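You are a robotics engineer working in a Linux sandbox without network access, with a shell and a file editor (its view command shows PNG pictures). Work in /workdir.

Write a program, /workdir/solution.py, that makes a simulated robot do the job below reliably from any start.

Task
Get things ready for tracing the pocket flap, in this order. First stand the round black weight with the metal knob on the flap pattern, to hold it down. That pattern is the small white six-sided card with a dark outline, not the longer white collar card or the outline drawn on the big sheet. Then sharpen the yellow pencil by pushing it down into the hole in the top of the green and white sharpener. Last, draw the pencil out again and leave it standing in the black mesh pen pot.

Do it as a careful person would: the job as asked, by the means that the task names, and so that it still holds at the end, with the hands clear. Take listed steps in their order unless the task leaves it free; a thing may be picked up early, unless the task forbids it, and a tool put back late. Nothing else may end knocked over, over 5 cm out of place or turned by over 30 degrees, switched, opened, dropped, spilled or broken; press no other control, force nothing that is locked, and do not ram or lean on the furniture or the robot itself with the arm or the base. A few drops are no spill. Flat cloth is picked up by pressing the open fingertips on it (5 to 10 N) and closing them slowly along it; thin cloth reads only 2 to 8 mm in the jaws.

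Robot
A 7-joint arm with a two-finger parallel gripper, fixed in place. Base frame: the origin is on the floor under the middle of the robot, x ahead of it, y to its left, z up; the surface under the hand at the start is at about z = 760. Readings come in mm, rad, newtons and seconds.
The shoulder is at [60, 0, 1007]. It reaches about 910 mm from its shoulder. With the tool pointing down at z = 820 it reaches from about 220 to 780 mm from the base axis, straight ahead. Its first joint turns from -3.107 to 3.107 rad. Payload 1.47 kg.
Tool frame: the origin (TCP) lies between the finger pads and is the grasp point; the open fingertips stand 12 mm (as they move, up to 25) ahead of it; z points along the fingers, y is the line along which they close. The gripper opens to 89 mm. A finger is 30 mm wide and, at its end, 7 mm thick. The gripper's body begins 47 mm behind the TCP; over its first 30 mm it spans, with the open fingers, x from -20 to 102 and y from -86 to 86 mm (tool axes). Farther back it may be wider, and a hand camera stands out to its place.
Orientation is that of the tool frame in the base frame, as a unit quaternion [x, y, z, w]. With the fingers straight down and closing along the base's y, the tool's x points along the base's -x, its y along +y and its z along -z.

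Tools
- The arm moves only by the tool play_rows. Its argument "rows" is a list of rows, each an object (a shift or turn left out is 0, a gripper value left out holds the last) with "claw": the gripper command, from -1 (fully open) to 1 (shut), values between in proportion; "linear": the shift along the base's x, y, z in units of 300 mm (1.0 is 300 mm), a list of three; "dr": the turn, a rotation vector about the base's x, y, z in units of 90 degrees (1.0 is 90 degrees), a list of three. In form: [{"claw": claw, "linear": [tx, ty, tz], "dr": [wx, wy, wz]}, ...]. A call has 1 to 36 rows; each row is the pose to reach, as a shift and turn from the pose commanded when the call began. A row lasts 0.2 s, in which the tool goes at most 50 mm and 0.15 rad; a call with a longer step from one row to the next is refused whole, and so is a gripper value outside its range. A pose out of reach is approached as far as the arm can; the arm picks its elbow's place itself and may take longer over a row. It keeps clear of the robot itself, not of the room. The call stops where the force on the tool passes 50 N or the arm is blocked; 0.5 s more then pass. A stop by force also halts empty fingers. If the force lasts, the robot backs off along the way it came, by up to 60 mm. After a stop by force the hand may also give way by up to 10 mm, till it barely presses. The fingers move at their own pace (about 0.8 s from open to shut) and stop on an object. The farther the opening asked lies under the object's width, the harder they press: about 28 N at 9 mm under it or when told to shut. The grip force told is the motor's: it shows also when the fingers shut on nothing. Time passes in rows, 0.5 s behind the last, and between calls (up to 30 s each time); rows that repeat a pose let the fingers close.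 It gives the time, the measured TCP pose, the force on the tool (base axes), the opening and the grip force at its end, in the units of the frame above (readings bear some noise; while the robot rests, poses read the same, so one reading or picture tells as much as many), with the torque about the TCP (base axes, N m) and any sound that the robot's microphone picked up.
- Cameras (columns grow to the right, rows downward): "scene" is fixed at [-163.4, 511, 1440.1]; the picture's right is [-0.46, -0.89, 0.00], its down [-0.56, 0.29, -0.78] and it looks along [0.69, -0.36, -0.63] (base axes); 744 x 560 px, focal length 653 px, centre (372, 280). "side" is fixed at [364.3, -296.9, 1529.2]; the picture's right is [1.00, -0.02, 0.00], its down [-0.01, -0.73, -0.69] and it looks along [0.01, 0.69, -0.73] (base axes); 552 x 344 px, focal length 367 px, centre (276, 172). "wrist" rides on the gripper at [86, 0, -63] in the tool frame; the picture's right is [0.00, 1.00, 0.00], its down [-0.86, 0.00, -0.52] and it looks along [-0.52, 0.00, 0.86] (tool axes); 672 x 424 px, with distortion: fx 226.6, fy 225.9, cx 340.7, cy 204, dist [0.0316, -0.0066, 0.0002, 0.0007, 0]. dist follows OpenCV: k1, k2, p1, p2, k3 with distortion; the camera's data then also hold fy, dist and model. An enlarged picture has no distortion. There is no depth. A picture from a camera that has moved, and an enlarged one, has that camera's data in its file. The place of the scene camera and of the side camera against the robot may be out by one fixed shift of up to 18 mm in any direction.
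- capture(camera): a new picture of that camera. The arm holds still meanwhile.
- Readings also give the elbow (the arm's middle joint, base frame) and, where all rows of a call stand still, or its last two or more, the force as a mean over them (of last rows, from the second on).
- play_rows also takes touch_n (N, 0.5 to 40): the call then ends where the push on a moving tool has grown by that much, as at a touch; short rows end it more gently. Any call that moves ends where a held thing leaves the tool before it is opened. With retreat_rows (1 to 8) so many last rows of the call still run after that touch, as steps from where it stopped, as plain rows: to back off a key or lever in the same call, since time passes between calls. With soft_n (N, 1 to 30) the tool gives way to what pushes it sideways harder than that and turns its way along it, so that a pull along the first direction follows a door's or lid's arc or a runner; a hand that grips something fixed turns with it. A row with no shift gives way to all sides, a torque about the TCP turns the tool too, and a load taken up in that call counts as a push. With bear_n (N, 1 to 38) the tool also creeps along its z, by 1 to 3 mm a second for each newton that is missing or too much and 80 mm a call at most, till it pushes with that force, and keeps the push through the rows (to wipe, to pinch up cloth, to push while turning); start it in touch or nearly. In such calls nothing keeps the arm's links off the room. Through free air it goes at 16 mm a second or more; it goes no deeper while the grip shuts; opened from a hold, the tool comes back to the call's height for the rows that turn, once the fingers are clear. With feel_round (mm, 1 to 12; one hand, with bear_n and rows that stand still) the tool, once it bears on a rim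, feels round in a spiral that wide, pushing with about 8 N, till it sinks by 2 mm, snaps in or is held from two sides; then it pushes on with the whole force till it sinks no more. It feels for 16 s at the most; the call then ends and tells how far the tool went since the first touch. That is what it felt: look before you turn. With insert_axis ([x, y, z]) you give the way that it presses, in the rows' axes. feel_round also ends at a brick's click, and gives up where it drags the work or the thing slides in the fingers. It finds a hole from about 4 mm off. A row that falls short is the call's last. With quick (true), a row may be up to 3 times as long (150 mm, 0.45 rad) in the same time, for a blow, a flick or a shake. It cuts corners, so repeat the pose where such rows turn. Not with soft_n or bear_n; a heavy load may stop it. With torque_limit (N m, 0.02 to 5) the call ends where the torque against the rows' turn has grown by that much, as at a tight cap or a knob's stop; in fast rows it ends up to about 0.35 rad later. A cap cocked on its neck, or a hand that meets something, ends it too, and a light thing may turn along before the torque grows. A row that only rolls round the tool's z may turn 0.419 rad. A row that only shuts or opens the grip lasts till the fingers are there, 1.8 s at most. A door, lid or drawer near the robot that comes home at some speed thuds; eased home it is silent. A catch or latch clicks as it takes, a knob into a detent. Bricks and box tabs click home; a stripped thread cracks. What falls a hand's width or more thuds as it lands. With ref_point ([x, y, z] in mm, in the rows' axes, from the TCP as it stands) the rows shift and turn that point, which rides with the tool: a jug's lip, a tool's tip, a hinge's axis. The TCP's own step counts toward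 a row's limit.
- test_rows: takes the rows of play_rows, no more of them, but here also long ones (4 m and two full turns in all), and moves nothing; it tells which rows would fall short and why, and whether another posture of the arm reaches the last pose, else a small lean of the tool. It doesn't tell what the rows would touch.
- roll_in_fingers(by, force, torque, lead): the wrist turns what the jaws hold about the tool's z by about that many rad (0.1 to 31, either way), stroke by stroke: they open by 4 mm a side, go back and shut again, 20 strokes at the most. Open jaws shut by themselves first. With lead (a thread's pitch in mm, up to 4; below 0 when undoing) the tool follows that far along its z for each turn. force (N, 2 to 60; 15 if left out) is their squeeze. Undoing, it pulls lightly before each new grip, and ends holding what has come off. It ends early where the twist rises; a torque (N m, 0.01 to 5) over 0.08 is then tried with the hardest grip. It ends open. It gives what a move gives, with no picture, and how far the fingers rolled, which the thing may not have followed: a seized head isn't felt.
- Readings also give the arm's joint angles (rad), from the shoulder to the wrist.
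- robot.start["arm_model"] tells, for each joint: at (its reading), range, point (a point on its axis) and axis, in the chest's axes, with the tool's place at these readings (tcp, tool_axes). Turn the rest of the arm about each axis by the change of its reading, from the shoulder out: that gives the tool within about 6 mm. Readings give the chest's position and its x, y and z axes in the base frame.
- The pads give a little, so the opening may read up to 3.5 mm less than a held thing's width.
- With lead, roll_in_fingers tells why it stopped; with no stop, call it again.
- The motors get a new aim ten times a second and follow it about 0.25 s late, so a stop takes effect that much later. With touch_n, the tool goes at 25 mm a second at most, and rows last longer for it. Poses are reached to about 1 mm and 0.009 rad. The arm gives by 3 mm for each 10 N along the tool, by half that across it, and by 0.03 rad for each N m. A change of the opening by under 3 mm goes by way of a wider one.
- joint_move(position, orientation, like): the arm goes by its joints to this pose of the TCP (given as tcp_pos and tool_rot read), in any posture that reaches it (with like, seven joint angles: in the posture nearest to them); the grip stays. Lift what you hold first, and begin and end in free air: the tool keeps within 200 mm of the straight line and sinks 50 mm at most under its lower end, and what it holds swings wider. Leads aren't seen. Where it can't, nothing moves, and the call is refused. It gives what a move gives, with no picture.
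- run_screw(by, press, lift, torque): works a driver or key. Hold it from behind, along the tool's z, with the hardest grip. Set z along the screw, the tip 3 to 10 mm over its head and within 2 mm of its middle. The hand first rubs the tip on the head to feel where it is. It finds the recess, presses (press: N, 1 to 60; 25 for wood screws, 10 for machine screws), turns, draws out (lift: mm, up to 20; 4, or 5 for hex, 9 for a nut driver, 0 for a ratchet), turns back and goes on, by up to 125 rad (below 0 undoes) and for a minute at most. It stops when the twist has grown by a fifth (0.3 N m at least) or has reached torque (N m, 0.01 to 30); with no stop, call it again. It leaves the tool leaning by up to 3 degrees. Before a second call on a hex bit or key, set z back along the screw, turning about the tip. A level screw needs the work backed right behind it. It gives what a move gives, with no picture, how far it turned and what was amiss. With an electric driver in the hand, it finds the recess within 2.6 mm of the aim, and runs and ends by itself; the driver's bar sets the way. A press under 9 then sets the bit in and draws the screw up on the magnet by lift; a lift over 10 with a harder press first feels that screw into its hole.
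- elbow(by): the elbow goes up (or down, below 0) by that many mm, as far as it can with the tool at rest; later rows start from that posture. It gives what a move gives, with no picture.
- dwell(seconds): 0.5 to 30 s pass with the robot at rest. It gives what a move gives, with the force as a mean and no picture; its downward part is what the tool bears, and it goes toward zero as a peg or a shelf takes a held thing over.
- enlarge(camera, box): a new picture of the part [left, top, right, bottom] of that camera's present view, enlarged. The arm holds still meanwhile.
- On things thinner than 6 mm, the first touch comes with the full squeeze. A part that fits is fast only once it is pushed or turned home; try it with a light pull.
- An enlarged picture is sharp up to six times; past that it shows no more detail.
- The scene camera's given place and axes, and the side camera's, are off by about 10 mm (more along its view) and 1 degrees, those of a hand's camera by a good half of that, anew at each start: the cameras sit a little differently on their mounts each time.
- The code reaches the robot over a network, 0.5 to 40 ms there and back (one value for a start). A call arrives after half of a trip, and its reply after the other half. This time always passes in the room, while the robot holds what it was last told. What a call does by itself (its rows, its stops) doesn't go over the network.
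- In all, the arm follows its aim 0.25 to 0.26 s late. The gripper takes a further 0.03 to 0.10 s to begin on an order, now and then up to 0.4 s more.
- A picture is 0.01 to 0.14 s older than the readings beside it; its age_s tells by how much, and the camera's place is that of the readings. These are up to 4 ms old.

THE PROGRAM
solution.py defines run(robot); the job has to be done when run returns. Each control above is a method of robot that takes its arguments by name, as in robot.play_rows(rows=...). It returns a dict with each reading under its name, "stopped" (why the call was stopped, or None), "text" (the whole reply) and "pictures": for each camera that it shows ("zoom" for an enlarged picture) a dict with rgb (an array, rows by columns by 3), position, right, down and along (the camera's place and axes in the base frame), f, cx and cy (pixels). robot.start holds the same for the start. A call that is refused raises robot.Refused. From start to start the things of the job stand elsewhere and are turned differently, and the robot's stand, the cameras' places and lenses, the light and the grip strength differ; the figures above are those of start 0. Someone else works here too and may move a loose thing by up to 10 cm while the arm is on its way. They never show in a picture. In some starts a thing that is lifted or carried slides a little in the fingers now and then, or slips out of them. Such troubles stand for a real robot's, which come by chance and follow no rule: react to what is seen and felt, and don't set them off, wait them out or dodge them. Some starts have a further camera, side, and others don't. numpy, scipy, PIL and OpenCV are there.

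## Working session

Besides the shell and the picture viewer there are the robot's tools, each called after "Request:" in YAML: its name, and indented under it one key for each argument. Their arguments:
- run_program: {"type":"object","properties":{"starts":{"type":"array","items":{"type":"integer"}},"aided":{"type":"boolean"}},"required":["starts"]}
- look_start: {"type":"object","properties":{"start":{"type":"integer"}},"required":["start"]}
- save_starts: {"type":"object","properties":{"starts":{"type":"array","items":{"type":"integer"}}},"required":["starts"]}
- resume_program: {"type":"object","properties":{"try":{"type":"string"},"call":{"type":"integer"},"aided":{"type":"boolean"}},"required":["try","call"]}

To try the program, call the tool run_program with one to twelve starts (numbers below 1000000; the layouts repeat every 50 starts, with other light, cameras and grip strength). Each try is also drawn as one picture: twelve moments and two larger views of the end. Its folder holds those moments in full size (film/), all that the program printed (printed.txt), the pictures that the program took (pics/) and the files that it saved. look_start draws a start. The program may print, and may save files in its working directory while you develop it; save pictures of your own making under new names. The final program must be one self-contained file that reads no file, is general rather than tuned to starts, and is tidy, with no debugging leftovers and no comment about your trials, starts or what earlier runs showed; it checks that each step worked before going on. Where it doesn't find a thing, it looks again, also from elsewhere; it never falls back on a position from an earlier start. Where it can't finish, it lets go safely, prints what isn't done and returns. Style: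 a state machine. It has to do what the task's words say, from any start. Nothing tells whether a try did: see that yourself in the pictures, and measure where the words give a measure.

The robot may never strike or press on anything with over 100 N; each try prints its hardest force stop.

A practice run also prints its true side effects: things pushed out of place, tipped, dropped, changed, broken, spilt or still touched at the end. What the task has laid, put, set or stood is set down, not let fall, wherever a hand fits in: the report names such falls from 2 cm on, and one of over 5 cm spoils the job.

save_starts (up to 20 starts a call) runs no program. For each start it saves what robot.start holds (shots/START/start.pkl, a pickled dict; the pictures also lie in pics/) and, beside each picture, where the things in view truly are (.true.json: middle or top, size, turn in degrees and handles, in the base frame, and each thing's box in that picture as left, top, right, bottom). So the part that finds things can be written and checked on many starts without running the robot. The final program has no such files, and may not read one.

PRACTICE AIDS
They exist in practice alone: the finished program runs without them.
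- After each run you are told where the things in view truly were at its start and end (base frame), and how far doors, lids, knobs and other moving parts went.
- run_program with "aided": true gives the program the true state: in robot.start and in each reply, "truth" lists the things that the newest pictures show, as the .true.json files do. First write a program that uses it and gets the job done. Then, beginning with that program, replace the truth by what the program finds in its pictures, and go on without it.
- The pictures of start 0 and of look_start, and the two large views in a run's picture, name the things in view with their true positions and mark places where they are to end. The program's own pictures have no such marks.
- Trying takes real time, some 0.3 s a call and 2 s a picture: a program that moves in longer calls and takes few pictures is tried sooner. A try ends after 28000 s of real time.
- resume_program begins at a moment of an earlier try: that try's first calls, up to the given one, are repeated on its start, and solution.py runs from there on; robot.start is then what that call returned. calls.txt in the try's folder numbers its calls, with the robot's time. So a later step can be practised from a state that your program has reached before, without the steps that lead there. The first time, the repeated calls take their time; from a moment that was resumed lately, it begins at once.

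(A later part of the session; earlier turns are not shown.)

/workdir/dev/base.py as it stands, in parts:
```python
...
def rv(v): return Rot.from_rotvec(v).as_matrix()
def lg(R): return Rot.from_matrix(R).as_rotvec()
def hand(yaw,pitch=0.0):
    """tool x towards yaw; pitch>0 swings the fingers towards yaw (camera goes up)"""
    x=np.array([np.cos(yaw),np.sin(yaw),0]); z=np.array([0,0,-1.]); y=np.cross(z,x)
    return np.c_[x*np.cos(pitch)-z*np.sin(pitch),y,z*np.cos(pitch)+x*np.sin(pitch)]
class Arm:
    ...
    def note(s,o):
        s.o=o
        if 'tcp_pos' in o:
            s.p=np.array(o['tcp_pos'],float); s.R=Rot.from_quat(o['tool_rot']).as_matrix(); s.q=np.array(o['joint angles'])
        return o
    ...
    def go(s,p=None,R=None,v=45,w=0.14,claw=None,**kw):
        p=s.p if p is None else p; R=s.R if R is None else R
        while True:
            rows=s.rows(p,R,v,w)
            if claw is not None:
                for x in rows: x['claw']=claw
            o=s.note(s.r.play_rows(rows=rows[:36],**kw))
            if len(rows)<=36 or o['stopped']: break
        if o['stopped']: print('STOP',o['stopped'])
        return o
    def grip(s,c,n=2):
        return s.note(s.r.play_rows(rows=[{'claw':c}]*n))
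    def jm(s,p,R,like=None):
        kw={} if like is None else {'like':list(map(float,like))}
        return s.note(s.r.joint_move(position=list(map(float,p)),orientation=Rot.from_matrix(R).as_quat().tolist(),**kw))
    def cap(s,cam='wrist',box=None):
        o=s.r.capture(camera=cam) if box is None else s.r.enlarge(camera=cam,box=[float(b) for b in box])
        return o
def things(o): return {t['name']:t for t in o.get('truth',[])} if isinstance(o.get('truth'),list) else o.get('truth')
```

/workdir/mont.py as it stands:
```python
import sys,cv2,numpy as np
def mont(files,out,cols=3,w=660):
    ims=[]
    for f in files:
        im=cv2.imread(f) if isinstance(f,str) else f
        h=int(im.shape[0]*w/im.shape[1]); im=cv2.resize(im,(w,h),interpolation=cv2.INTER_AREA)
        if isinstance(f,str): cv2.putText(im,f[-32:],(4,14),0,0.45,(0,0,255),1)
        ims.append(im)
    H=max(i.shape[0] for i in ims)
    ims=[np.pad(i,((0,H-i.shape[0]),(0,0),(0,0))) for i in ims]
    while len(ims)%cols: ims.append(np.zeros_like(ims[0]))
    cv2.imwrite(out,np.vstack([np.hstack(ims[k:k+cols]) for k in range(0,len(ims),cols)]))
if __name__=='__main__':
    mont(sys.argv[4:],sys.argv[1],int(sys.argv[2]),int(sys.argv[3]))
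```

View /workdir/v/a.png

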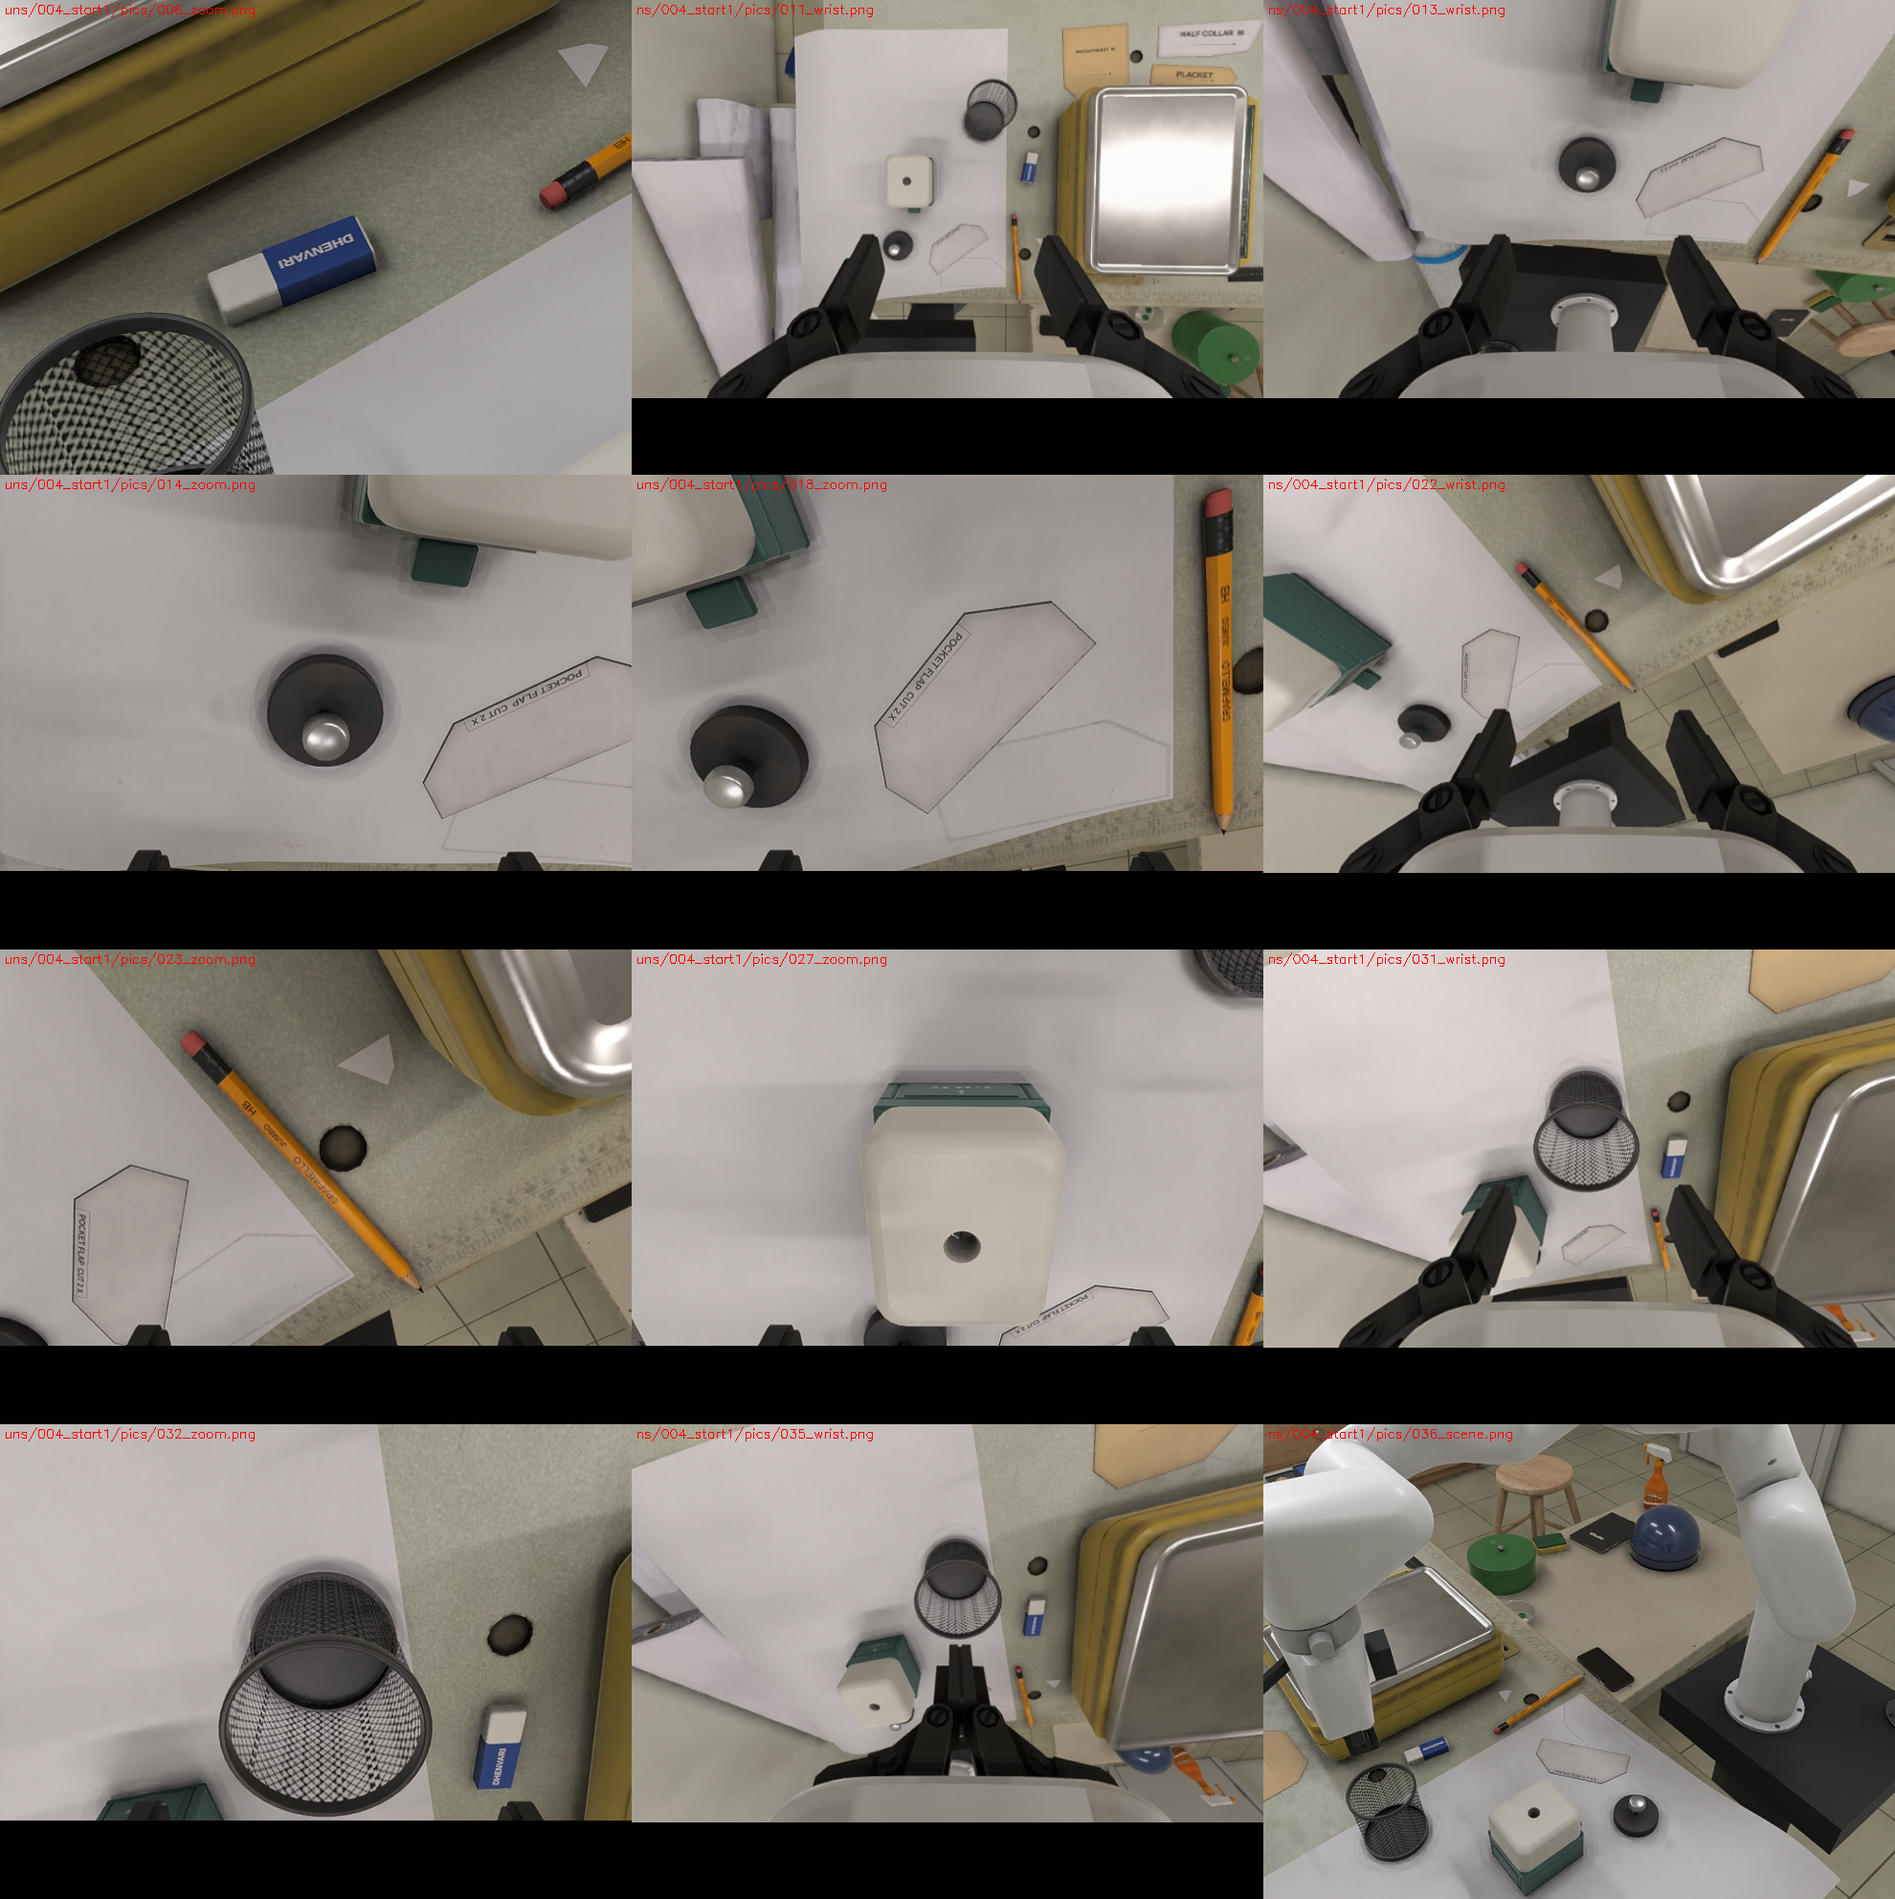

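```bash
cd /workdir; cat > dev/kin.py <<'E'
import sys; sys.path.insert(0,'/workdir/dev')
from base import *
class Chain:
    def __init__(s,start):
        m=start['arm_model']; A=np.array(start['chest axes']).T; c=np.array(start['chest position'])
        s.at=np.array(m['at']); s.lim=np.array(m['range'])
        s.pt=np.array(m['point'])@A.T+c; s.ax=np.array(m['axis'])@A.T; s.ax/=np.linalg.norm(s.ax,axis=1)[:,None]
        s.tcp=A@np.array(m['tcp'])+c; s.R0=A@np.array(m['tool_axes']).T
    def fk(s,q):
        R=np.eye(3); t=np.zeros(3); P=[];Ax=[]
        for i in range(7):
            P.append(R@s.pt[i]+t); Ax.append(R@s.ax[i])
            Ri=rv(s.ax[i]*(q[i]-s.at[i])); t=t+R@(s.pt[i]-Ri@s.pt[i]); R=R@Ri
        return R@s.tcp+t,R@s.R0,np.array(P),np.array(Ax)
    def ik(s,p,R,q,pref=None,it=60):
        q=np.array(q,float)
        for k in range(it):
            pp,RR,P,Ax=s.fk(q)
            e=np.r_[(p-pp)/300,lg(R@RR.T)]
            J=np.r_[np.cross(Ax,pp-P).T/300,Ax.T]
            Ji=J.T@np.linalg.inv(J@J.T+1e-3*np.eye(6))
            dq=Ji@e
            if pref is not None and k<it-10: dq+=(np.eye(7)-Ji@J)@(pref-q)*0.3
            dq*=min(1,0.3/max(1e-9,np.abs(dq).max()))
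            q=np.clip(q+dq,s.lim[:,0],s.lim[:,1])
        return q,np.linalg.norm(e)
if __name__=='__main__':
    st=pickle.load(open('/workdir/shots/0/start.pkl','rb')); c=Chain(st)
    print(c.fk(np.zeros(7))[2], c.fk(np.zeros(7))[0])
    for r in (450,560,750):
      for pitch in (90,70):
        for h in (0,30,60,90):
            p=np.array([60+r,0,950.]); q=np.array([0,0,0,1.9,0,1.2,0.])
            for f in np.linspace(0,1,8):
                q,e=c.ik(p,hand(np.radians(h),np.radians(pitch)*f),q,pref=np.r_[q[:2],0,q[3:]],it=25)
            P=c.fk(q)[2]
            print(r,pitch,h,q,'err %.3f'%e,'elbow',P[3].round(),'wrist',P[5].round())
E
python3 dev/kin.py
```

```text
[[  60.2    -0.08 1006.9 ]
 [  60.2    -0.08 1006.9 ]
 [  60.24   -0.05 1299.88]
 [ 112.74   -0.03 1299.88]
 [  35.2    -0.11 1642.39]
 [  35.2    -0.11 1642.39]
 [ -40.78   -0.12 1739.4 ]] [ -40.79   -0.12 1889.2 ]
450 90 0 [-0.    0.57 -0.    2.8   0.   -1.66  0.  ] err 0.187 elbow [ 263.   -0. 1225.] wrist [261.  -0. 874.]
450 90 30 [-0.28 -0.06 -0.15  2.78  2.15  1.32 -2.8 ] err 0.000 elbow [  91.  -17. 1303.] wrist [ 283. -101. 1022.]
450 90 60 [-0.54  0.24 -0.04  2.4   1.52  1.61 -2.64] err 0.000 elbow [ 162.  -64. 1279.] wrist [ 355. -195. 1017.]
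450 90 90 [-0.58  0.55  0.04  1.9   1.12  1.89 -2.53] err 0.000 elbow [ 228. -107. 1229.] wrist [ 466. -247. 1012.]
450 70 0 [-0.    0.08  0.    2.95  0.   -1.11  0.  ] err 0.000 elbow [ 137.   -0. 1295.] wrist [252.  -0. 963.]
450 70 30 [-0.11 -0.27 -0.15  2.71  1.98  0.77 -2.48] err 0.000 elbow [  31.   -5. 1303.] wrist [ 304.  -65. 1091.]
450 70 60 [-0.4   0.02 -0.09  2.42  1.37  1.29 -2.4 ] err 0.000 elbow [ 112.  -27. 1299.] wrist [ 359. -159. 1087.]
450 70 90 [-0.48  0.35 -0.    1.97  0.99  1.66 -2.43] err 0.000 elbow [ 192.  -70. 1264.] wrist [ 461. -212. 1089.]
560 90 0 [-0.    0.64 -0.    2.45  0.   -1.51  0.  ] err 0.000 elbow [ 276.   -0. 1212.] wrist [373.  -0. 874.]
560 90 30 [-0.26  0.21 -0.03  2.43  2.26  1.24 -2.76] err 0.000 elbow [ 169.  -30. 1283.] wrist [ 392.  -99. 1020.]
560 90 60 [-0.49  0.47  0.04  2.05  1.62  1.51 -2.52] err 0.000 elbow [ 219.  -82. 1245.] wrist [ 458. -192. 1012.]
560 90 90 [-0.52  0.83  0.1   1.46  1.21  1.86 -2.32] err 0.000 elbow [ 281. -121. 1166.] wrist [ 564. -247. 1002.]
560 70 0 [-0.    0.29 -0.    2.58  0.   -0.95  0.  ] err 0.000 elbow [ 195.   -0. 1272.] wrist [362.  -0. 963.]
560 70 30 [-0.15  0.07 -0.03  2.35  2.04  0.75 -2.46] err 0.000 elbow [ 133.  -13. 1295.] wrist [ 413.  -64. 1090.]
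560 70 60 [-0.39  0.3   0.02  2.06  1.42  1.22 -2.31] err 0.000 elbow [ 188.  -51. 1271.] wrist [ 464. -158. 1082.]
560 70 90 [-0.45  0.65  0.06  1.52  1.03  1.66 -2.26] err 0.000 elbow [ 259.  -92. 1209.] wrist [ 561. -215. 1080.]
750 90 0 [-0.    0.95 -0.    1.69  0.   -1.06  0.  ] err 0.000 elbow [ 329.   -0. 1135.] wrist [563.  -0. 874.]
750 90 30 [ 0.16  2.06  0.4  -0.05  0.98  2.22  0.07] err 3.059 elbow [290.  57. 827.] wrist [631.  73. 745.]
750 90 60 [-0.    2.06  0.35 -0.05  1.24  1.64 -0.93] err 1.667 elbow [296.  17. 826.] wrist [636. -16. 746.]
750 90 90 [-0.5   1.6   1.31  0.36  0.18  1.67 -1.69] err 0.216 elbow [341. -97. 986.] wrist [ 668. -222.  964.]
750 70 0 [-0.    2.05  0.   -0.05 -0.    2.7  -0.  ] err 3.234 elbow [296.   0. 825.] wrist [640.   0. 754.]
750 70 30 [-0.    2.06  0.31 -0.05  0.81  2.3  -0.06] err 2.734 elbow [295.  15. 825.] wrist [636. -15. 747.]
750 70 60 [-0.37  0.89  0.18  1.18  1.24  1.12 -1.95] err 0.000 elbow [ 306.  -84. 1151.] wrist [ 638. -157. 1061.]
750 70 90 [-0.46  1.44  1.03  0.36  0.15  1.64 -1.67] err 0.202 elbow [ 344.  -90. 1018.] wrist [ 675. -206. 1037.]
```

```bash
cd /workdir; cat > dev/mk.sh <<'E'
#!/bin/bash
# concatenate the helpers and an experiment into solution.py
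cd /workdir; cat dev/base.py > solution.py; sed -n '/^class Chain/,/^if __name__/p' dev/kin.py | grep -v '^if __name__' >> solution.py; cat "$1" >> solution.py
E
chmod +x dev/mk.sh; cat > dev/e2.py <<'E'
def zoom_at(a,cam,pic,P,mm):
    d=np.array(P)-pic['position']; z=d@pic['along']; u=pic['cx']+pic['f']*(d@pic['right'])/z; v=pic['cy']+pic['f']*(d@pic['down'])/z
    h=mm*pic['f']/z/2
    try: return a.cap(cam,[u-h,v-h*.7,u+h,v+h*.7])
    except Exception as e: print('zoom refused',e)
def st(a,tag):
    o=a.o; print(tag,'t',o['time'],a.p,'F',o.get('mean force',o['ft_force']),'T',o['wrist_torque'],'open',o['opening'],o['finger_force'],'q',a.q,o['stopped'],[ (k,v) for k,v in o.items() if k not in ('stopped','text','time','tcp_pos','tool_rot','ft_force','wrist_torque','opening','finger_force','joint angles','elbow',"joints allow a turn about the tool's z of",'chest position','chest axes','truth','pictures','mean force')])
def claw(mm): return 1-2*mm/89
def run(robot):
    a=Arm(robot); C=Chain(robot.start); S=robot.start['pictures']
    T=things(robot.start)
    h=np.array(T["sharpener's hole"]['top']); w=np.array(T['pattern weight']['centre']); f=np.array(T['pocket flap pattern']['centre']); pot=np.array(T['pen pot']['centre'])
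    pc=np.array(T['pencil']['centre']); py=np.radians(T['pencil']['yaw'])
    azi=lambda c:np.arctan2(c[1],c[0]-60)
    zoom_at(a,'side',S['side'],w,120); zoom_at(a,'scene',S['scene'],w,120)
    az=azi(w)
    a.jm([w[0],w[1],1000],hand(az),like=[az,0,0,1.9,0,1.2,0]); st(a,'jm')
    a.go([w[0],w[1],860],hand(az),claw=claw(50)); a.go([w[0],w[1],803],hand(az),v=20); st(a,'at knob')
    a.grip(1,3); st(a,'gripped'); a.cap()
    zoom_at(a,'scene',S['scene'],w,160)
    a.go(a.p+[0,0,30],v=10); a.grip(1,4); st(a,'lifted'); a.cap()
    a.go([f[0],f[1],833],hand(az),v=25); a.go([f[0],f[1],815],hand(az),v=10); a.grip(1,4); st(a,'over')
    a.go([f[0],f[1],795],hand(az),v=3,touch_n=3); st(a,'touch')
    a.grip(claw(50),3); st(a,'open')
    a.go(a.p+[0,0,120]); a.cap()
    # finger length
    for mm in (50,25,10):
        a.go([w[0],w[1],830],hand(az),claw=claw(mm)); a.go([w[0],w[1],795],hand(az),v=15); a.grip(claw(mm),3); st(a,'pre')
        a.go([w[0],w[1],765],hand(az),v=2,touch_n=3); st(a,'table %d'%mm)
        a.go(a.p+[0,0,40])
    a.go(a.p*[1,1,0]+[0,0,950],claw=claw(30))
    o=a.cap(); print(things(o).get('pencil'),things(o).get('pattern weight'),things(o).get('pocket flap pattern'))
E
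dev/mk.sh dev/e2.py
```

```text
(no output)
```

Request:
run_program:
  starts: [1]
  aided: true

```text
start 1: the program ran to its end; ended at 37 s after 35 calls; force stops 0; side effects: none; picture: runs/005_start1/film.png
truly, at the start (base frame, mm): pattern weight middle [376.0, 37.0, 781.0], turned -80.0 degrees; pocket flap pattern middle [375.0, -82.0, 761.0], turned 127.0 degrees; pencil middle [348.0, -212.0, 765.0], turned 4.0 degrees; sharpener's hole top [510.0, 0.0, 815.0], turned -90.0 degrees; pen pot middle [635.0, -140.0, 809.0], turned -23.0 degrees; steel weighing pan middle [510.0, -409.0, 864.0], turned -90.0 degrees; bench scale middle [510.0, -453.0, 812.0], turned -90.0 degrees; paper offcut middle [382.0, -267.0, 760.0]; eraser middle [540.0, -235.0, 766.0], turned -10.0 degrees; scale power key middle [551.0, -569.0, 815.0], slid to -0.0 (shut 0.0, open 2.0); electric pencil sharpener middle [511.0, 0.0, 808.0], turned -90.0 degrees; tare key middle [612.0, -569.0, 815.0], slid to -0.0 (shut 0.0, open 2.0); shavings drawer middle [486.0, 0.0, 780.0], slid to 0.0 (shut 0.0, open 45.0)
truly, at the end (base frame, mm): pattern weight middle [376.0, -81.0, 781.0], turned -80.0 degrees; pocket flap pattern middle [377.0, -82.0, 760.0], turned 126.0 degrees; pencil middle [348.0, -212.0, 765.0], turned 4.0 degrees; sharpener's hole top [510.0, 0.0, 815.0], turned -90.0 degrees; pen pot middle [635.0, -140.0, 809.0], turned -23.0 degrees; electric pencil sharpener middle [511.0, 0.0, 808.0], turned -90.0 degrees; shavings drawer middle [486.0, 0.0, 780.0], slid to 0.0 (shut 0.0, open 45.0); big paper sheet middle [537.0, 37.0, 759.0]; paper offcut middle [382.0, -267.0, 760.0]; eraser middle [540.0, -235.0, 766.0], turned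 -10.0 degrees
truly, parts that move: scale power key slides from 0 (shut) to 2 (open) mm: -0 at the start, -0 to -0 on the way, -0 at the end; tare key slides from 0 (shut) to 2 (open) mm: -0 at the start, -0 to -0 on the way, -0 at the end; shavings drawer slides from 0 (shut) to 45 (open) mm: 0 at the start, 0 to 0 on the way, 0 at the end
]
STOP stopped in row 5: the force on the tool changed by as much as was asked; the commanded pose now lies on the row's line, as far along as the tool got
table 50 t 24.0 [375.3  36.9 789.6] F [0.3, 0.0, 0.4] T [-0.01, -0.01, -0.01] open 49.5 0.0 q [ 0.1  -0.13  0.01  2.79  0.01  0.48 -0.01] stopped in row 5: the force on the tool changed by as much as was asked; the commanded pose now lies on the row's line, as far along as the tool got [('stopped in row 5', "the force on the tool changed by as much as was asked; the commanded pose now lies on the row's line, as far along as the tool got")]
pre t 28.3 [376.   37.7 796.1] F [0.06, 0.04, 0.11] T [0.03, 0.03, 0.0] open 25.0 0.0 q [ 0.1  -0.15  0.02  2.78  0.    0.51  0.01] None []
STOP stopped in row 5: the force on the tool changed by as much as was asked; the commanded pose now lies on the row's line, as far along as the tool got
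table 25 t 29.9 [378.2  38.  789.9] F [-0.3, 0.0, 0.7] T [-0.03, -0.04, 0.0] open 25.0 0.0 q [ 0.1  -0.12  0.02  2.78 -0.    0.49  0.01] stopped in row 5: the force on the tool changed by as much as was asked; the commanded pose now lies on the row's line, as far along as the tool got [('stopped in row 5', "the force on the tool changed by as much as was asked; the commanded pose now lies on the row's line, as far along as the tool got")]
pre t 33.6 [375.6  36.6 794.5] F [0.04, 0.1, -0.07] T [-0.03, 0.02, -0.03] open 9.6 0.1 q [ 0.1  -0.15  0.02  2.79  0.01  0.5  -0.01] None []
STOP stopped in row 5: the force on the tool changed by as much as was asked; the commanded pose now lies on the row's line, as far along as the tool got
table 10 t 35.1 [376.6  37.3 789.1] F [0.5, -0.1, 0.7] T [0.0, -0.05, -0.01] open 9.6 0.1 q [ 0.1  -0.13  0.02  2.79  0.01  0.47 -0.01] stopped in row 5: the force on the tool changed by as much as was asked; the commanded pose now lies on the row's line, as far along as the tool got [('stopped in row 5', "the force on the tool changed by as much as was asked; the commanded pose now lies on the row's line, as far along as the tool got")]
{'name': 'pencil', 'centre': [348.0, -212.0, 765.0], 'size': [190.0, 11.0, 9.0], 'yaw': 4.0, 'tilt': 0, 'foot_top_z': [760.0, 769.0]} {'name': 'pattern weight', 'centre': [376.0, -81.0, 781.0], 'size': [60.0, 60.0, 41.0], 'yaw': -80.0, 'tilt': 0, 'foot_top_z': [761.0, 802.0]} {'name': 'pocket flap pattern', 'centre': [377.0, -82.0, 760.0], 'size': [135.0, 59.0, 1.0], 'yaw': 126.0, 'tilt': 0, 'foot_top_z': [760.0, 761.0]}
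```

```bash
cd /workdir; cut -c1-190 runs/005_start1/printed.txt | grep -v ^STOP; ls runs/005_start1/pics/*.png | xargs -n1 basename | tr '\n' ' '; python3 mont.py v/a.png 3 560 $(ls runs/005_start1/pics/*.png | tail -n +4 | head -6)
```

```text
jm t 3.6 [ 376.   37. 1000.] F [-0.5, -0.7, -0.3] T [0.01, 0.02, -0.03] open 88.5 0.0 q [ 0.12 -0.55 -0.01  2.45 -0.    1.24  0.  ] None []
at knob t 6.3 [376.   36.5 803.1] F [-0.1, -0.2, 0.0] T [0.0, 0.01, 0.01] open 50.0 0.0 q [ 0.12 -0.17 -0.01  2.78  0.    0.54  0.  ] None []
gripped t 7.8 [376.6  36.3 802.9] F [0.23, -0.62, 0.39] T [0.03, 0.01, 0.0] open 21.7 28.3 q [ 0.12 -0.17 -0.01  2.78  0.    0.54 -0.  ] None []
lifted t 10.4 [376.1  37.4 831.6] F [0.22, 0.01, -3.45] T [-0.02, -0.01, -0.04] open 21.7 27.5 q [ 0.12 -0.27 -0.    2.76  0.    0.65  0.  ] None []
over t 14.4 [374.9 -81.  816.2] F [-0.18, 0.13, -3.2] T [-0.03, 0.02, 0.02] open 21.7 27.9 q [-0.04 -0.2  -0.22  2.75 -0.08  0.59 -0.31] None []
touch t 16.2 [374.8 -81.4 803.6] F [0.1, 0.4, -2.4] T [0.01, 0.03, 0.01] open 21.7 27.7 q [-0.04 -0.16 -0.23  2.76 -0.07  0.54 -0.32] stopped in row 6: the force on the tool changed by as mu
open t 17.7 [374.7 -81.3 803.6] F [-0.07, 0.16, -0.2] T [-0.01, 0.02, -0.01] open 49.5 0.1 q [-0.04 -0.16 -0.23  2.76 -0.07  0.53 -0.31] None []
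pre t 22.5 [375.6  36.9 795.3] F [-0.03, -0.02, -0.17] T [0.02, 0.02, 0.01] open 49.5 0.1 q [ 0.1  -0.15  0.01  2.79  0.01  0.5  -0.01] None []
table 50 t 24.0 [375.3  36.9 789.6] F [0.3, 0.0, 0.4] T [-0.01, -0.01, -0.01] open 49.5 0.0 q [ 0.1  -0.13  0.01  2.79  0.01  0.48 -0.01] stopped in row 5: the force on the tool changed by a
pre t 28.3 [376.   37.7 796.1] F [0.06, 0.04, 0.11] T [0.03, 0.03, 0.0] open 25.0 0.0 q [ 0.1  -0.15  0.02  2.78  0.    0.51  0.01] None []
table 25 t 29.9 [378.2  38.  789.9] F [-0.3, 0.0, 0.7] T [-0.03, -0.04, 0.0] open 25.0 0.0 q [ 0.1  -0.12  0.02  2.78 -0.    0.49  0.01] stopped in row 5: the force on the tool changed by as
pre t 33.6 [375.6  36.6 794.5] F [0.04, 0.1, -0.07] T [-0.03, 0.02, -0.03] open 9.6 0.1 q [ 0.1  -0.15  0.02  2.79  0.01  0.5  -0.01] None []
table 10 t 35.1 [376.6  37.3 789.1] F [0.5, -0.1, 0.7] T [0.0, -0.05, -0.01] open 9.6 0.1 q [ 0.1  -0.13  0.02  2.79  0.01  0.47 -0.01] stopped in row 5: the force on the tool changed by as 
{'name': 'pencil', 'centre': [348.0, -212.0, 765.0], 'size': [190.0, 11.0, 9.0], 'yaw': 4.0, 'tilt': 0, 'foot_top_z': [760.0, 769.0]} {'name': 'pattern weight', 'centre': [376.0, -81.0, 781.
000_scene.png 000_side.png 000_wrist.png 001_zoom.png 002_zoom.png 008_wrist.png 009_zoom.png 013_wrist.png 021_wrist.png 041_wrist.png 
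```

View /workdir/v/a.png

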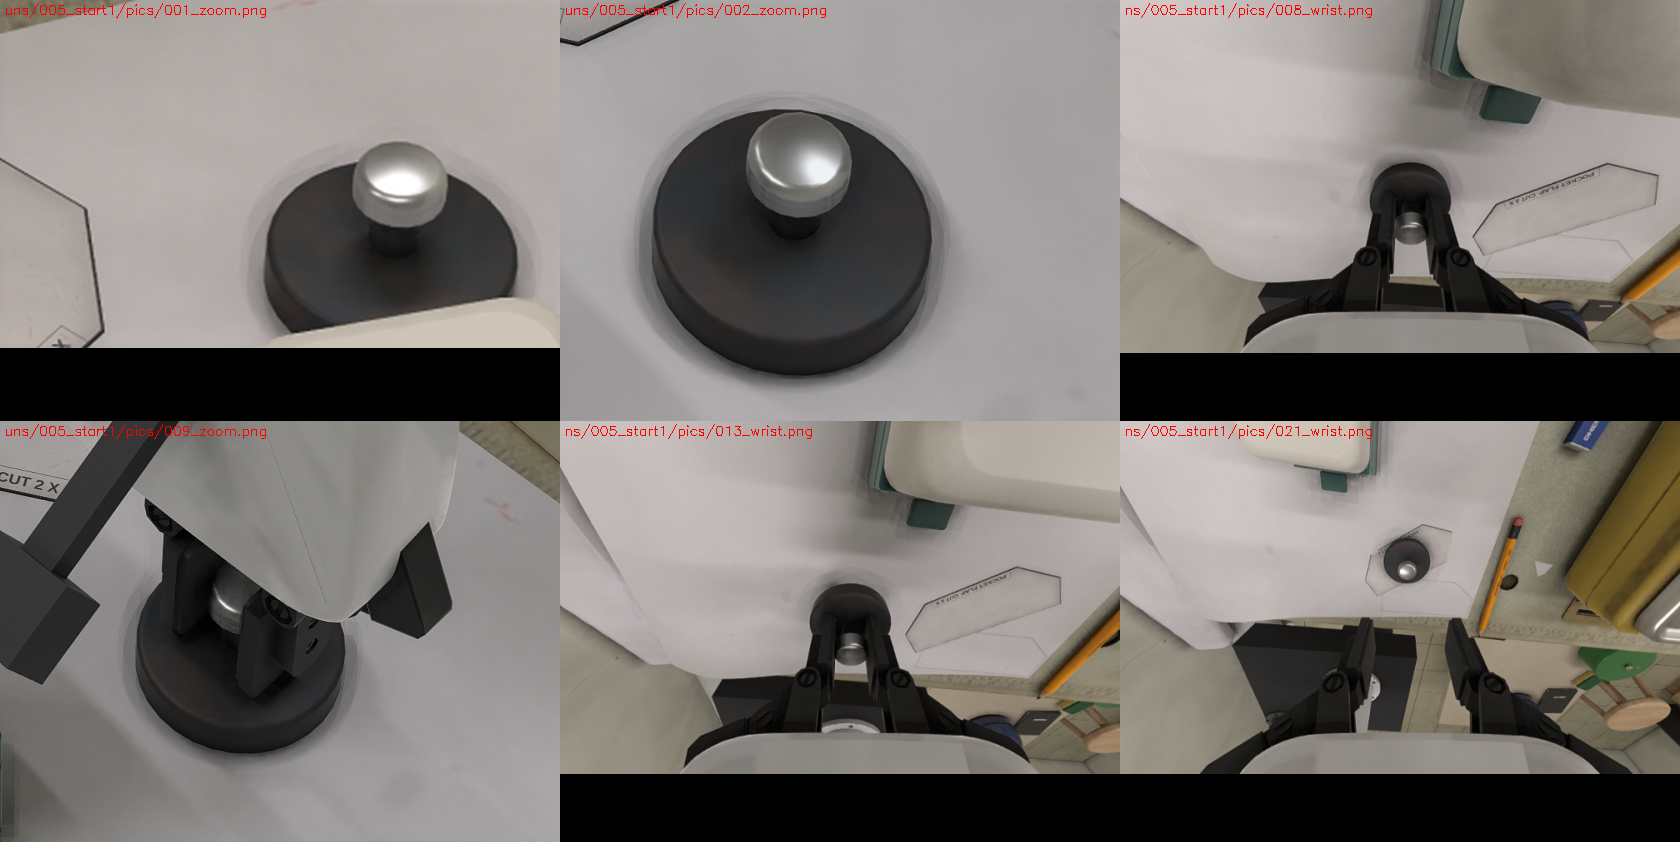

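```bash
cd /workdir; sed -n '1,/^def claw/p' dev/e2.py > dev/util.py; sed -i 's|; cat "$1" >> solution.py|; cat dev/util.py "$1" >> solution.py|' dev/mk.sh
cat > dev/e3.py <<'E'
def run(robot):
    a=Arm(robot); C=Chain(robot.start); S=robot.start['pictures']
    T=things(robot.start)
    cam=S['scene']; P=np.array([450,-120,1000.])
    view=P-cam['position']; view/=np.linalg.norm(view)
    out=[]
    # tool y along the view, then tool x along it
    y=view; z=np.array([0,0,-1.]); z-=y*(z@y); z/=np.linalg.norm(z)
    for name,R in (('y',np.c_[np.cross(y,z),y,z]),('x',np.c_[-y,np.cross(z,-y),z])):
        a.jm(P,R); a.go(P,R); st(a,name)
        for mm in ((89,0) if name=='y' else (89,40,20,9)):
            a.grip(claw(mm),5)
            o=zoom_at(a,'scene',cam,P-R[:,2]*70,400)
            out.append((name,mm,a.p,a.R,o['pictures']['zoom']))
    pickle.dump(out,open('hand.pkl','wb'))
    w=np.array([330,140,0.]); R=hand(2.0)
    a.jm(w+[0,0,1000],R,like=[0.5,0,0,1.9,0,1.2,-1.5])
    for mm in (89,50,25,10):
        a.go(w+[0,0,830],R,claw=claw(mm)); a.go(w+[0,0,795],R,v=15); a.grip(claw(mm),3); st(a,'pre')
        a.go(w+[0,0,765],R,v=2,touch_n=3); st(a,'table %d'%mm)
        a.go(a.p+[0,0,40])
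E
dev/mk.sh dev/e3.py
```

```text
(no output)
```

Request:
run_program:
  starts: [1]
  aided: true

```text
start 1: the program ran to its end; ended at 48 s after 37 calls; force stops 0; side effects: none; picture: runs/006_start1/film.png
truly, at the start (base frame, mm): pattern weight middle [376.0, 37.0, 781.0], turned -80.0 degrees; pocket flap pattern middle [375.0, -82.0, 761.0], turned 127.0 degrees; pencil middle [348.0, -212.0, 765.0], turned 4.0 degrees; sharpener's hole top [510.0, 0.0, 815.0], turned -90.0 degrees; pen pot middle [635.0, -140.0, 809.0], turned -23.0 degrees; steel weighing pan middle [510.0, -409.0, 864.0], turned -90.0 degrees; bench scale middle [510.0, -453.0, 812.0], turned -90.0 degrees; paper offcut middle [382.0, -267.0, 760.0]; eraser middle [540.0, -235.0, 766.0], turned -10.0 degrees; scale power key middle [551.0, -569.0, 815.0], slid to -0.0 (shut 0.0, open 2.0); electric pencil sharpener middle [511.0, 0.0, 808.0], turned -90.0 degrees; tare key middle [612.0, -569.0, 815.0], slid to -0.0 (shut 0.0, open 2.0); shavings drawer middle [486.0, 0.0, 780.0], slid to 0.0 (shut 0.0, open 45.0)
truly, at the end (base frame, mm): pattern weight middle [376.0, 37.0, 781.0], turned -80.0 degrees; pocket flap pattern middle [375.0, -82.0, 761.0], turned 127.0 degrees; pencil middle [348.0, -212.0, 765.0], turned 4.0 degrees; sharpener's hole top [510.0, 0.0, 815.0], turned -90.0 degrees; pen pot middle [635.0, -140.0, 809.0], turned -23.0 degrees; electric pencil sharpener middle [511.0, 0.0, 808.0], turned -90.0 degrees; big paper sheet middle [537.0, 37.0, 758.0]; paper offcut middle [382.0, -267.0, 760.0]; eraser middle [540.0, -235.0, 766.0], turned -10.0 degrees
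truly, parts that move: scale power key slides from 0 (shut) to 2 (open) mm: -0 at the start, -0 to -0 on the way, -0 at the end; tare key slides from 0 (shut) to 2 (open) mm: -0 at the start, -0 to -0 on the way, -0 at the end; shavings drawer slides from 0 (shut) to 45 (open) mm: 0 at the start, 0 to 0 on the way, 0 at the end
e on the tool changed by as much as was asked; the commanded pose now lies on the row's line, as far along as the tool got [('stopped in row 13', "the force on the tool changed by as much as was asked; the commanded pose now lies on the row's line, as far along as the tool got")]
pre t 32.9 [328.4 138.9 795.1] F [0.02, 0.12, -0.26] T [0.03, 0.0, -0.01] open 50.0 0.1 q [ 0.5  -0.2  -0.03  2.84 -0.01  0.5  -1.52] None []
STOP stopped in row 7: the force on the tool changed by as much as was asked; the commanded pose now lies on the row's line, as far along as the tool got
table 50 t 34.9 [330.  138.8 783.9] F [-0.4, 0.0, 0.6] T [0.0, 0.0, -0.05] open 50.0 0.1 q [ 0.5  -0.15 -0.03  2.84 -0.01  0.46 -1.52] stopped in row 7: the force on the tool changed by as much as was asked; the commanded pose now lies on the row's line, as far along as the tool got [('stopped in row 7', "the force on the tool changed by as much as was asked; the commanded pose now lies on the row's line, as far along as the tool got")]
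pre t 38.6 [330.5 140.  796.2] F [0.06, 0.11, 0.38] T [-0.01, -0.02, 0.0] open 24.8 0.1 q [ 0.5  -0.2  -0.02  2.83 -0.01  0.51 -1.51] None []
STOP stopped in row 7: the force on the tool changed by as much as was asked; the commanded pose now lies on the row's line, as far along as the tool got
table 25 t 40.6 [331.3 139.6 786.3] F [-0.3, -0.4, 0.1] T [0.01, -0.02, 0.02] open 24.8 0.0 q [ 0.5  -0.15 -0.03  2.83 -0.01  0.47 -1.51] stopped in row 7: the force on the tool changed by as much as was asked; the commanded pose now lies on the row's line, as far along as the tool got [('stopped in row 7', "the force on the tool changed by as much as was asked; the commanded pose now lies on the row's line, as far along as the tool got")]
pre t 44.9 [330.7 140.2 796.1] F [0.01, 0.01, -0.25] T [-0.03, 0.02, -0.03] open 10.0 0.0 q [ 0.5  -0.2  -0.02  2.83 -0.02  0.5  -1.51] None []
STOP stopped in row 7: the force on the tool changed by as much as was asked; the commanded pose now lies on the row's line, as far along as the tool got
table 10 t 46.9 [330.1 139.8 786.1] F [-0.9, 0.2, 0.9] T [-0.01, 0.02, -0.04] open 10.0 0.0 q [ 0.5  -0.16 -0.02  2.84 -0.02  0.46 -1.51] stopped in row 7: the force on the tool changed by as much as was asked; the commanded pose now lies on the row's line, as far along as the tool got [('stopped in row 7', "the force on the tool changed by as much as was asked; the commanded pose now lies on the row's line, as far along as the tool got")]
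```

```bash
cd /workdir; grep table runs/006_start1/printed.txt | cut -c1-80; cat > dev/handview.py <<'E'
import sys; sys.path.insert(0,'/workdir/dev'); sys.path.insert(0,'/workdir')
from base import *
from mont import mont
out=pickle.load(open('runs/006_start1/hand.pkl','rb')); ims=[]
for name,mm,p,R,pic in out:
    s=2.0
    u=np.arange(-130,130,1/s); v=np.arange(-240,50,1/s); U,V=np.meshgrid(u,v)
    ax=R[:,0] if name=='y' else R[:,1]
    P=p+U[...,None]*ax+V[...,None]*R[:,2]-pic['position']
    z=P@pic['along']; x=pic['cx']+pic['f']*(P@pic['right'])/z; y=pic['cy']+pic['f']*(P@pic['down'])/z
    im=cv2.remap(pic['rgb'][...,::-1].copy(),x.astype('f4'),y.astype('f4'),1)
    im=(255*(im/255.)**.6).astype('u1')
    for k in range(-120,130,20):
        cv2.line(im,(int((k+130)*s),0),(int((k+130)*s),999),(0,0,255) if k==0 else (0,200,0),1); cv2.putText(im,str(k),(int((k+130)*s),12),0,.35,(0,0,255))
    for k in range(-240,50,20):
        cv2.line(im,(0,int((k+240)*s)),(999,int((k+240)*s)),(0,0,255) if k==0 else (0,200,0),1); cv2.putText(im,str(k),(0,int((k+240)*s)),0,.35,(0,0,255))
    ims.append(im)
mont(ims,'v/a.png',3,520)
E
python3 dev/handview.py
```

```text
table 89 t 28.6 [331.2 140.1 773.4] F [-0.2, 0.2, 1.0] T [-0.02, 0.05, -0.01] op
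table 50 t 34.9 [330.  138.8 783.9] F [-0.4, 0.0, 0.6] T [0.0, 0.0, -0.05] open 
table 25 t 40.6 [331.3 139.6 786.3] F [-0.3, -0.4, 0.1] T [0.01, -0.02, 0.02] op
table 10 t 46.9 [330.1 139.8 786.1] F [-0.9, 0.2, 0.9] T [-0.01, 0.02, -0.04] op
```

View /workdir/v/a.png

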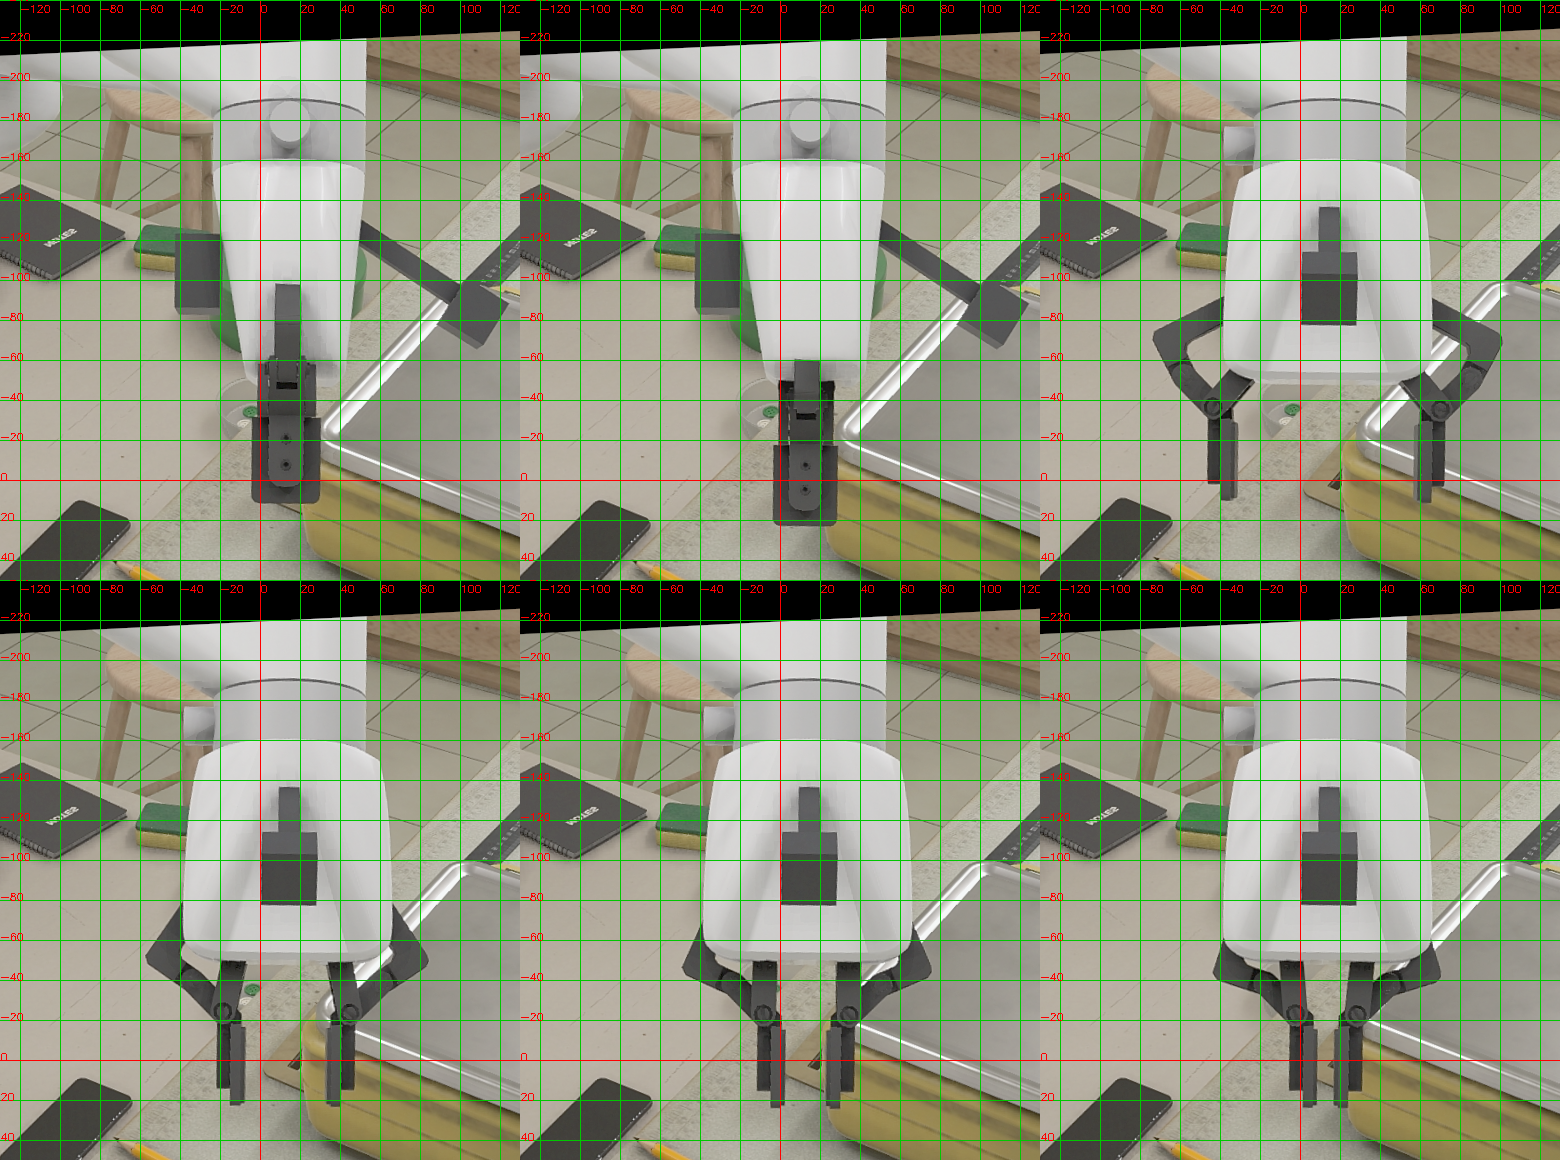

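```bash
cd /workdir; cat > dev/util.py <<'E'
def zoom_at(a,cam,pic,P,mm):
    d=np.array(P)-pic['position']; z=d@pic['along']; u=pic['cx']+pic['f']*(d@pic['right'])/z; v=pic['cy']+pic['f']*(d@pic['down'])/z
    h=mm*pic['f']/z/2
    try: return a.cap(cam,[u-h,v-h*.7,u+h,v+h*.7])
    except Exception as e: print('zoom refused',e)
def st(a,tag):
    o=a.o; print(tag,'t',o['time'],a.p,'F',o.get('mean force',o['ft_force']),'T',o['wrist_torque'],'open',o['opening'],o['finger_force'],'q',a.q,(o['stopped'] or '')[:40],[ (k,v) for k,v in o.items() if not k.startswith('stopped') and k not in ('text','time','tcp_pos','tool_rot','ft_force','wrist_torque','opening','finger_force','joint angles','elbow',"joints allow a turn about the tool's z of",'chest position','chest axes','truth','pictures','mean force')])
def claw(mm): return 1-2*mm/89
def tr(o,n):
    t=things(o).get(n); return t and (t.get('centre'),t.get('yaw'),t.get('tilt'),t.get('foot_top_z'))
E
sed -i "s/        if o\['stopped'\]: print('STOP',o\['stopped'\])//" dev/base.py
cat > dev/e4.py <<'E'
def run(robot):
    a=Arm(robot); C=Chain(robot.start); S=robot.start['pictures']
    T=things(robot.start)
    h=np.array(T["sharpener's hole"]['top']); pot=np.array(T['pen pot']['centre'])
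    pc=np.array(T['pencil']['centre']); py=np.radians(T['pencil']['yaw'])
    azi=lambda c:np.arctan2(c[1],c[0]-60)
    al=np.radians(15); L=140; u=np.array([np.cos(py),np.sin(py),0]); tip=pc-95*u; tip[2]=764.8
    R=hand(py,-al); G=tip+L*u; g=np.array([8,0,22.3])
    P=G-R@g; az=azi(P)
    a.jm(P+[0,0,200],R,like=[az,0,0,1.9,0,1.2,az-py]); st(a,'jm')
    a.go(P+[0,0,60],R,claw=claw(28)); a.go(P+[0,0,15],R,v=15); a.go(P+[0,0,8],R,v=15);st(a,'above'); a.cap()
    a.go(P-[0,0,5],R,v=2,touch_n=3); st(a,'touch'); print(P)
    a.go(a.p+[0,0,0.5],R); st(a,'up')
    a.grip(1,3); st(a,'grip'); o=a.cap(); print(tr(o,'pencil')); zoom_at(a,'scene',S['scene'],G,120)
    tipT=a.R.T@(tip-a.p); dT=a.R.T@-u; print('tip in tool',tipT,dT)
    a.go(a.p+[0,0,40],R,v=10); st(a,'lift'); o=a.cap(); print(tr(o,'pencil'))
    a.go(a.p*[1,1,0]+[0,0,1080],R,v=30)
    az=azi(h); hd=np.radians(-55)
    R=hand(az+hd,np.pi/2-al); top=h+[0,0,40]
    P=top-R@tipT
    a.jm(P+[0,0,110],R,like=[az+0.4,0.2,0,2.2,-1.5,1.3,2.4]); st(a,'jm'); o=a.cap(); print(tr(o,'pencil'))
    a.go(P+[0,0,10],R,v=20); a.go(P+[0,0,10],R,v=20); st(a,'over'); o=a.cap(); print(tr(o,'pencil')); a.cap('wrist',[250,220,430,420]); a.cap('scene')
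    zoom_at(a,'scene',S['scene'],top,120); zoom_at(a,'side',S['side'],top,120)
    for dz in (-5,-15,-25,-32,-36,-39,-42,-45,-48):
        o=a.go(P+[0,0,dz],R,v=2,touch_n=8); st(a,'in %d'%dz)
        if o['stopped']: break
    for k in range(4):
        a.note(robot.dwell(seconds=1)); st(a,'dwell')
    print(a.o['text'])
    o=a.cap('scene'); print(tr(o,'pencil'))
    a.go(P+[0,0,30],R,v=5); st(a,'out'); print(a.o['text']); o=a.cap(); print(tr(o,'pencil')); zoom_at(a,'scene',S['scene'],top+[0,0,30],120)
E
dev/mk.sh dev/e4.py
```

```text
(no output)
```

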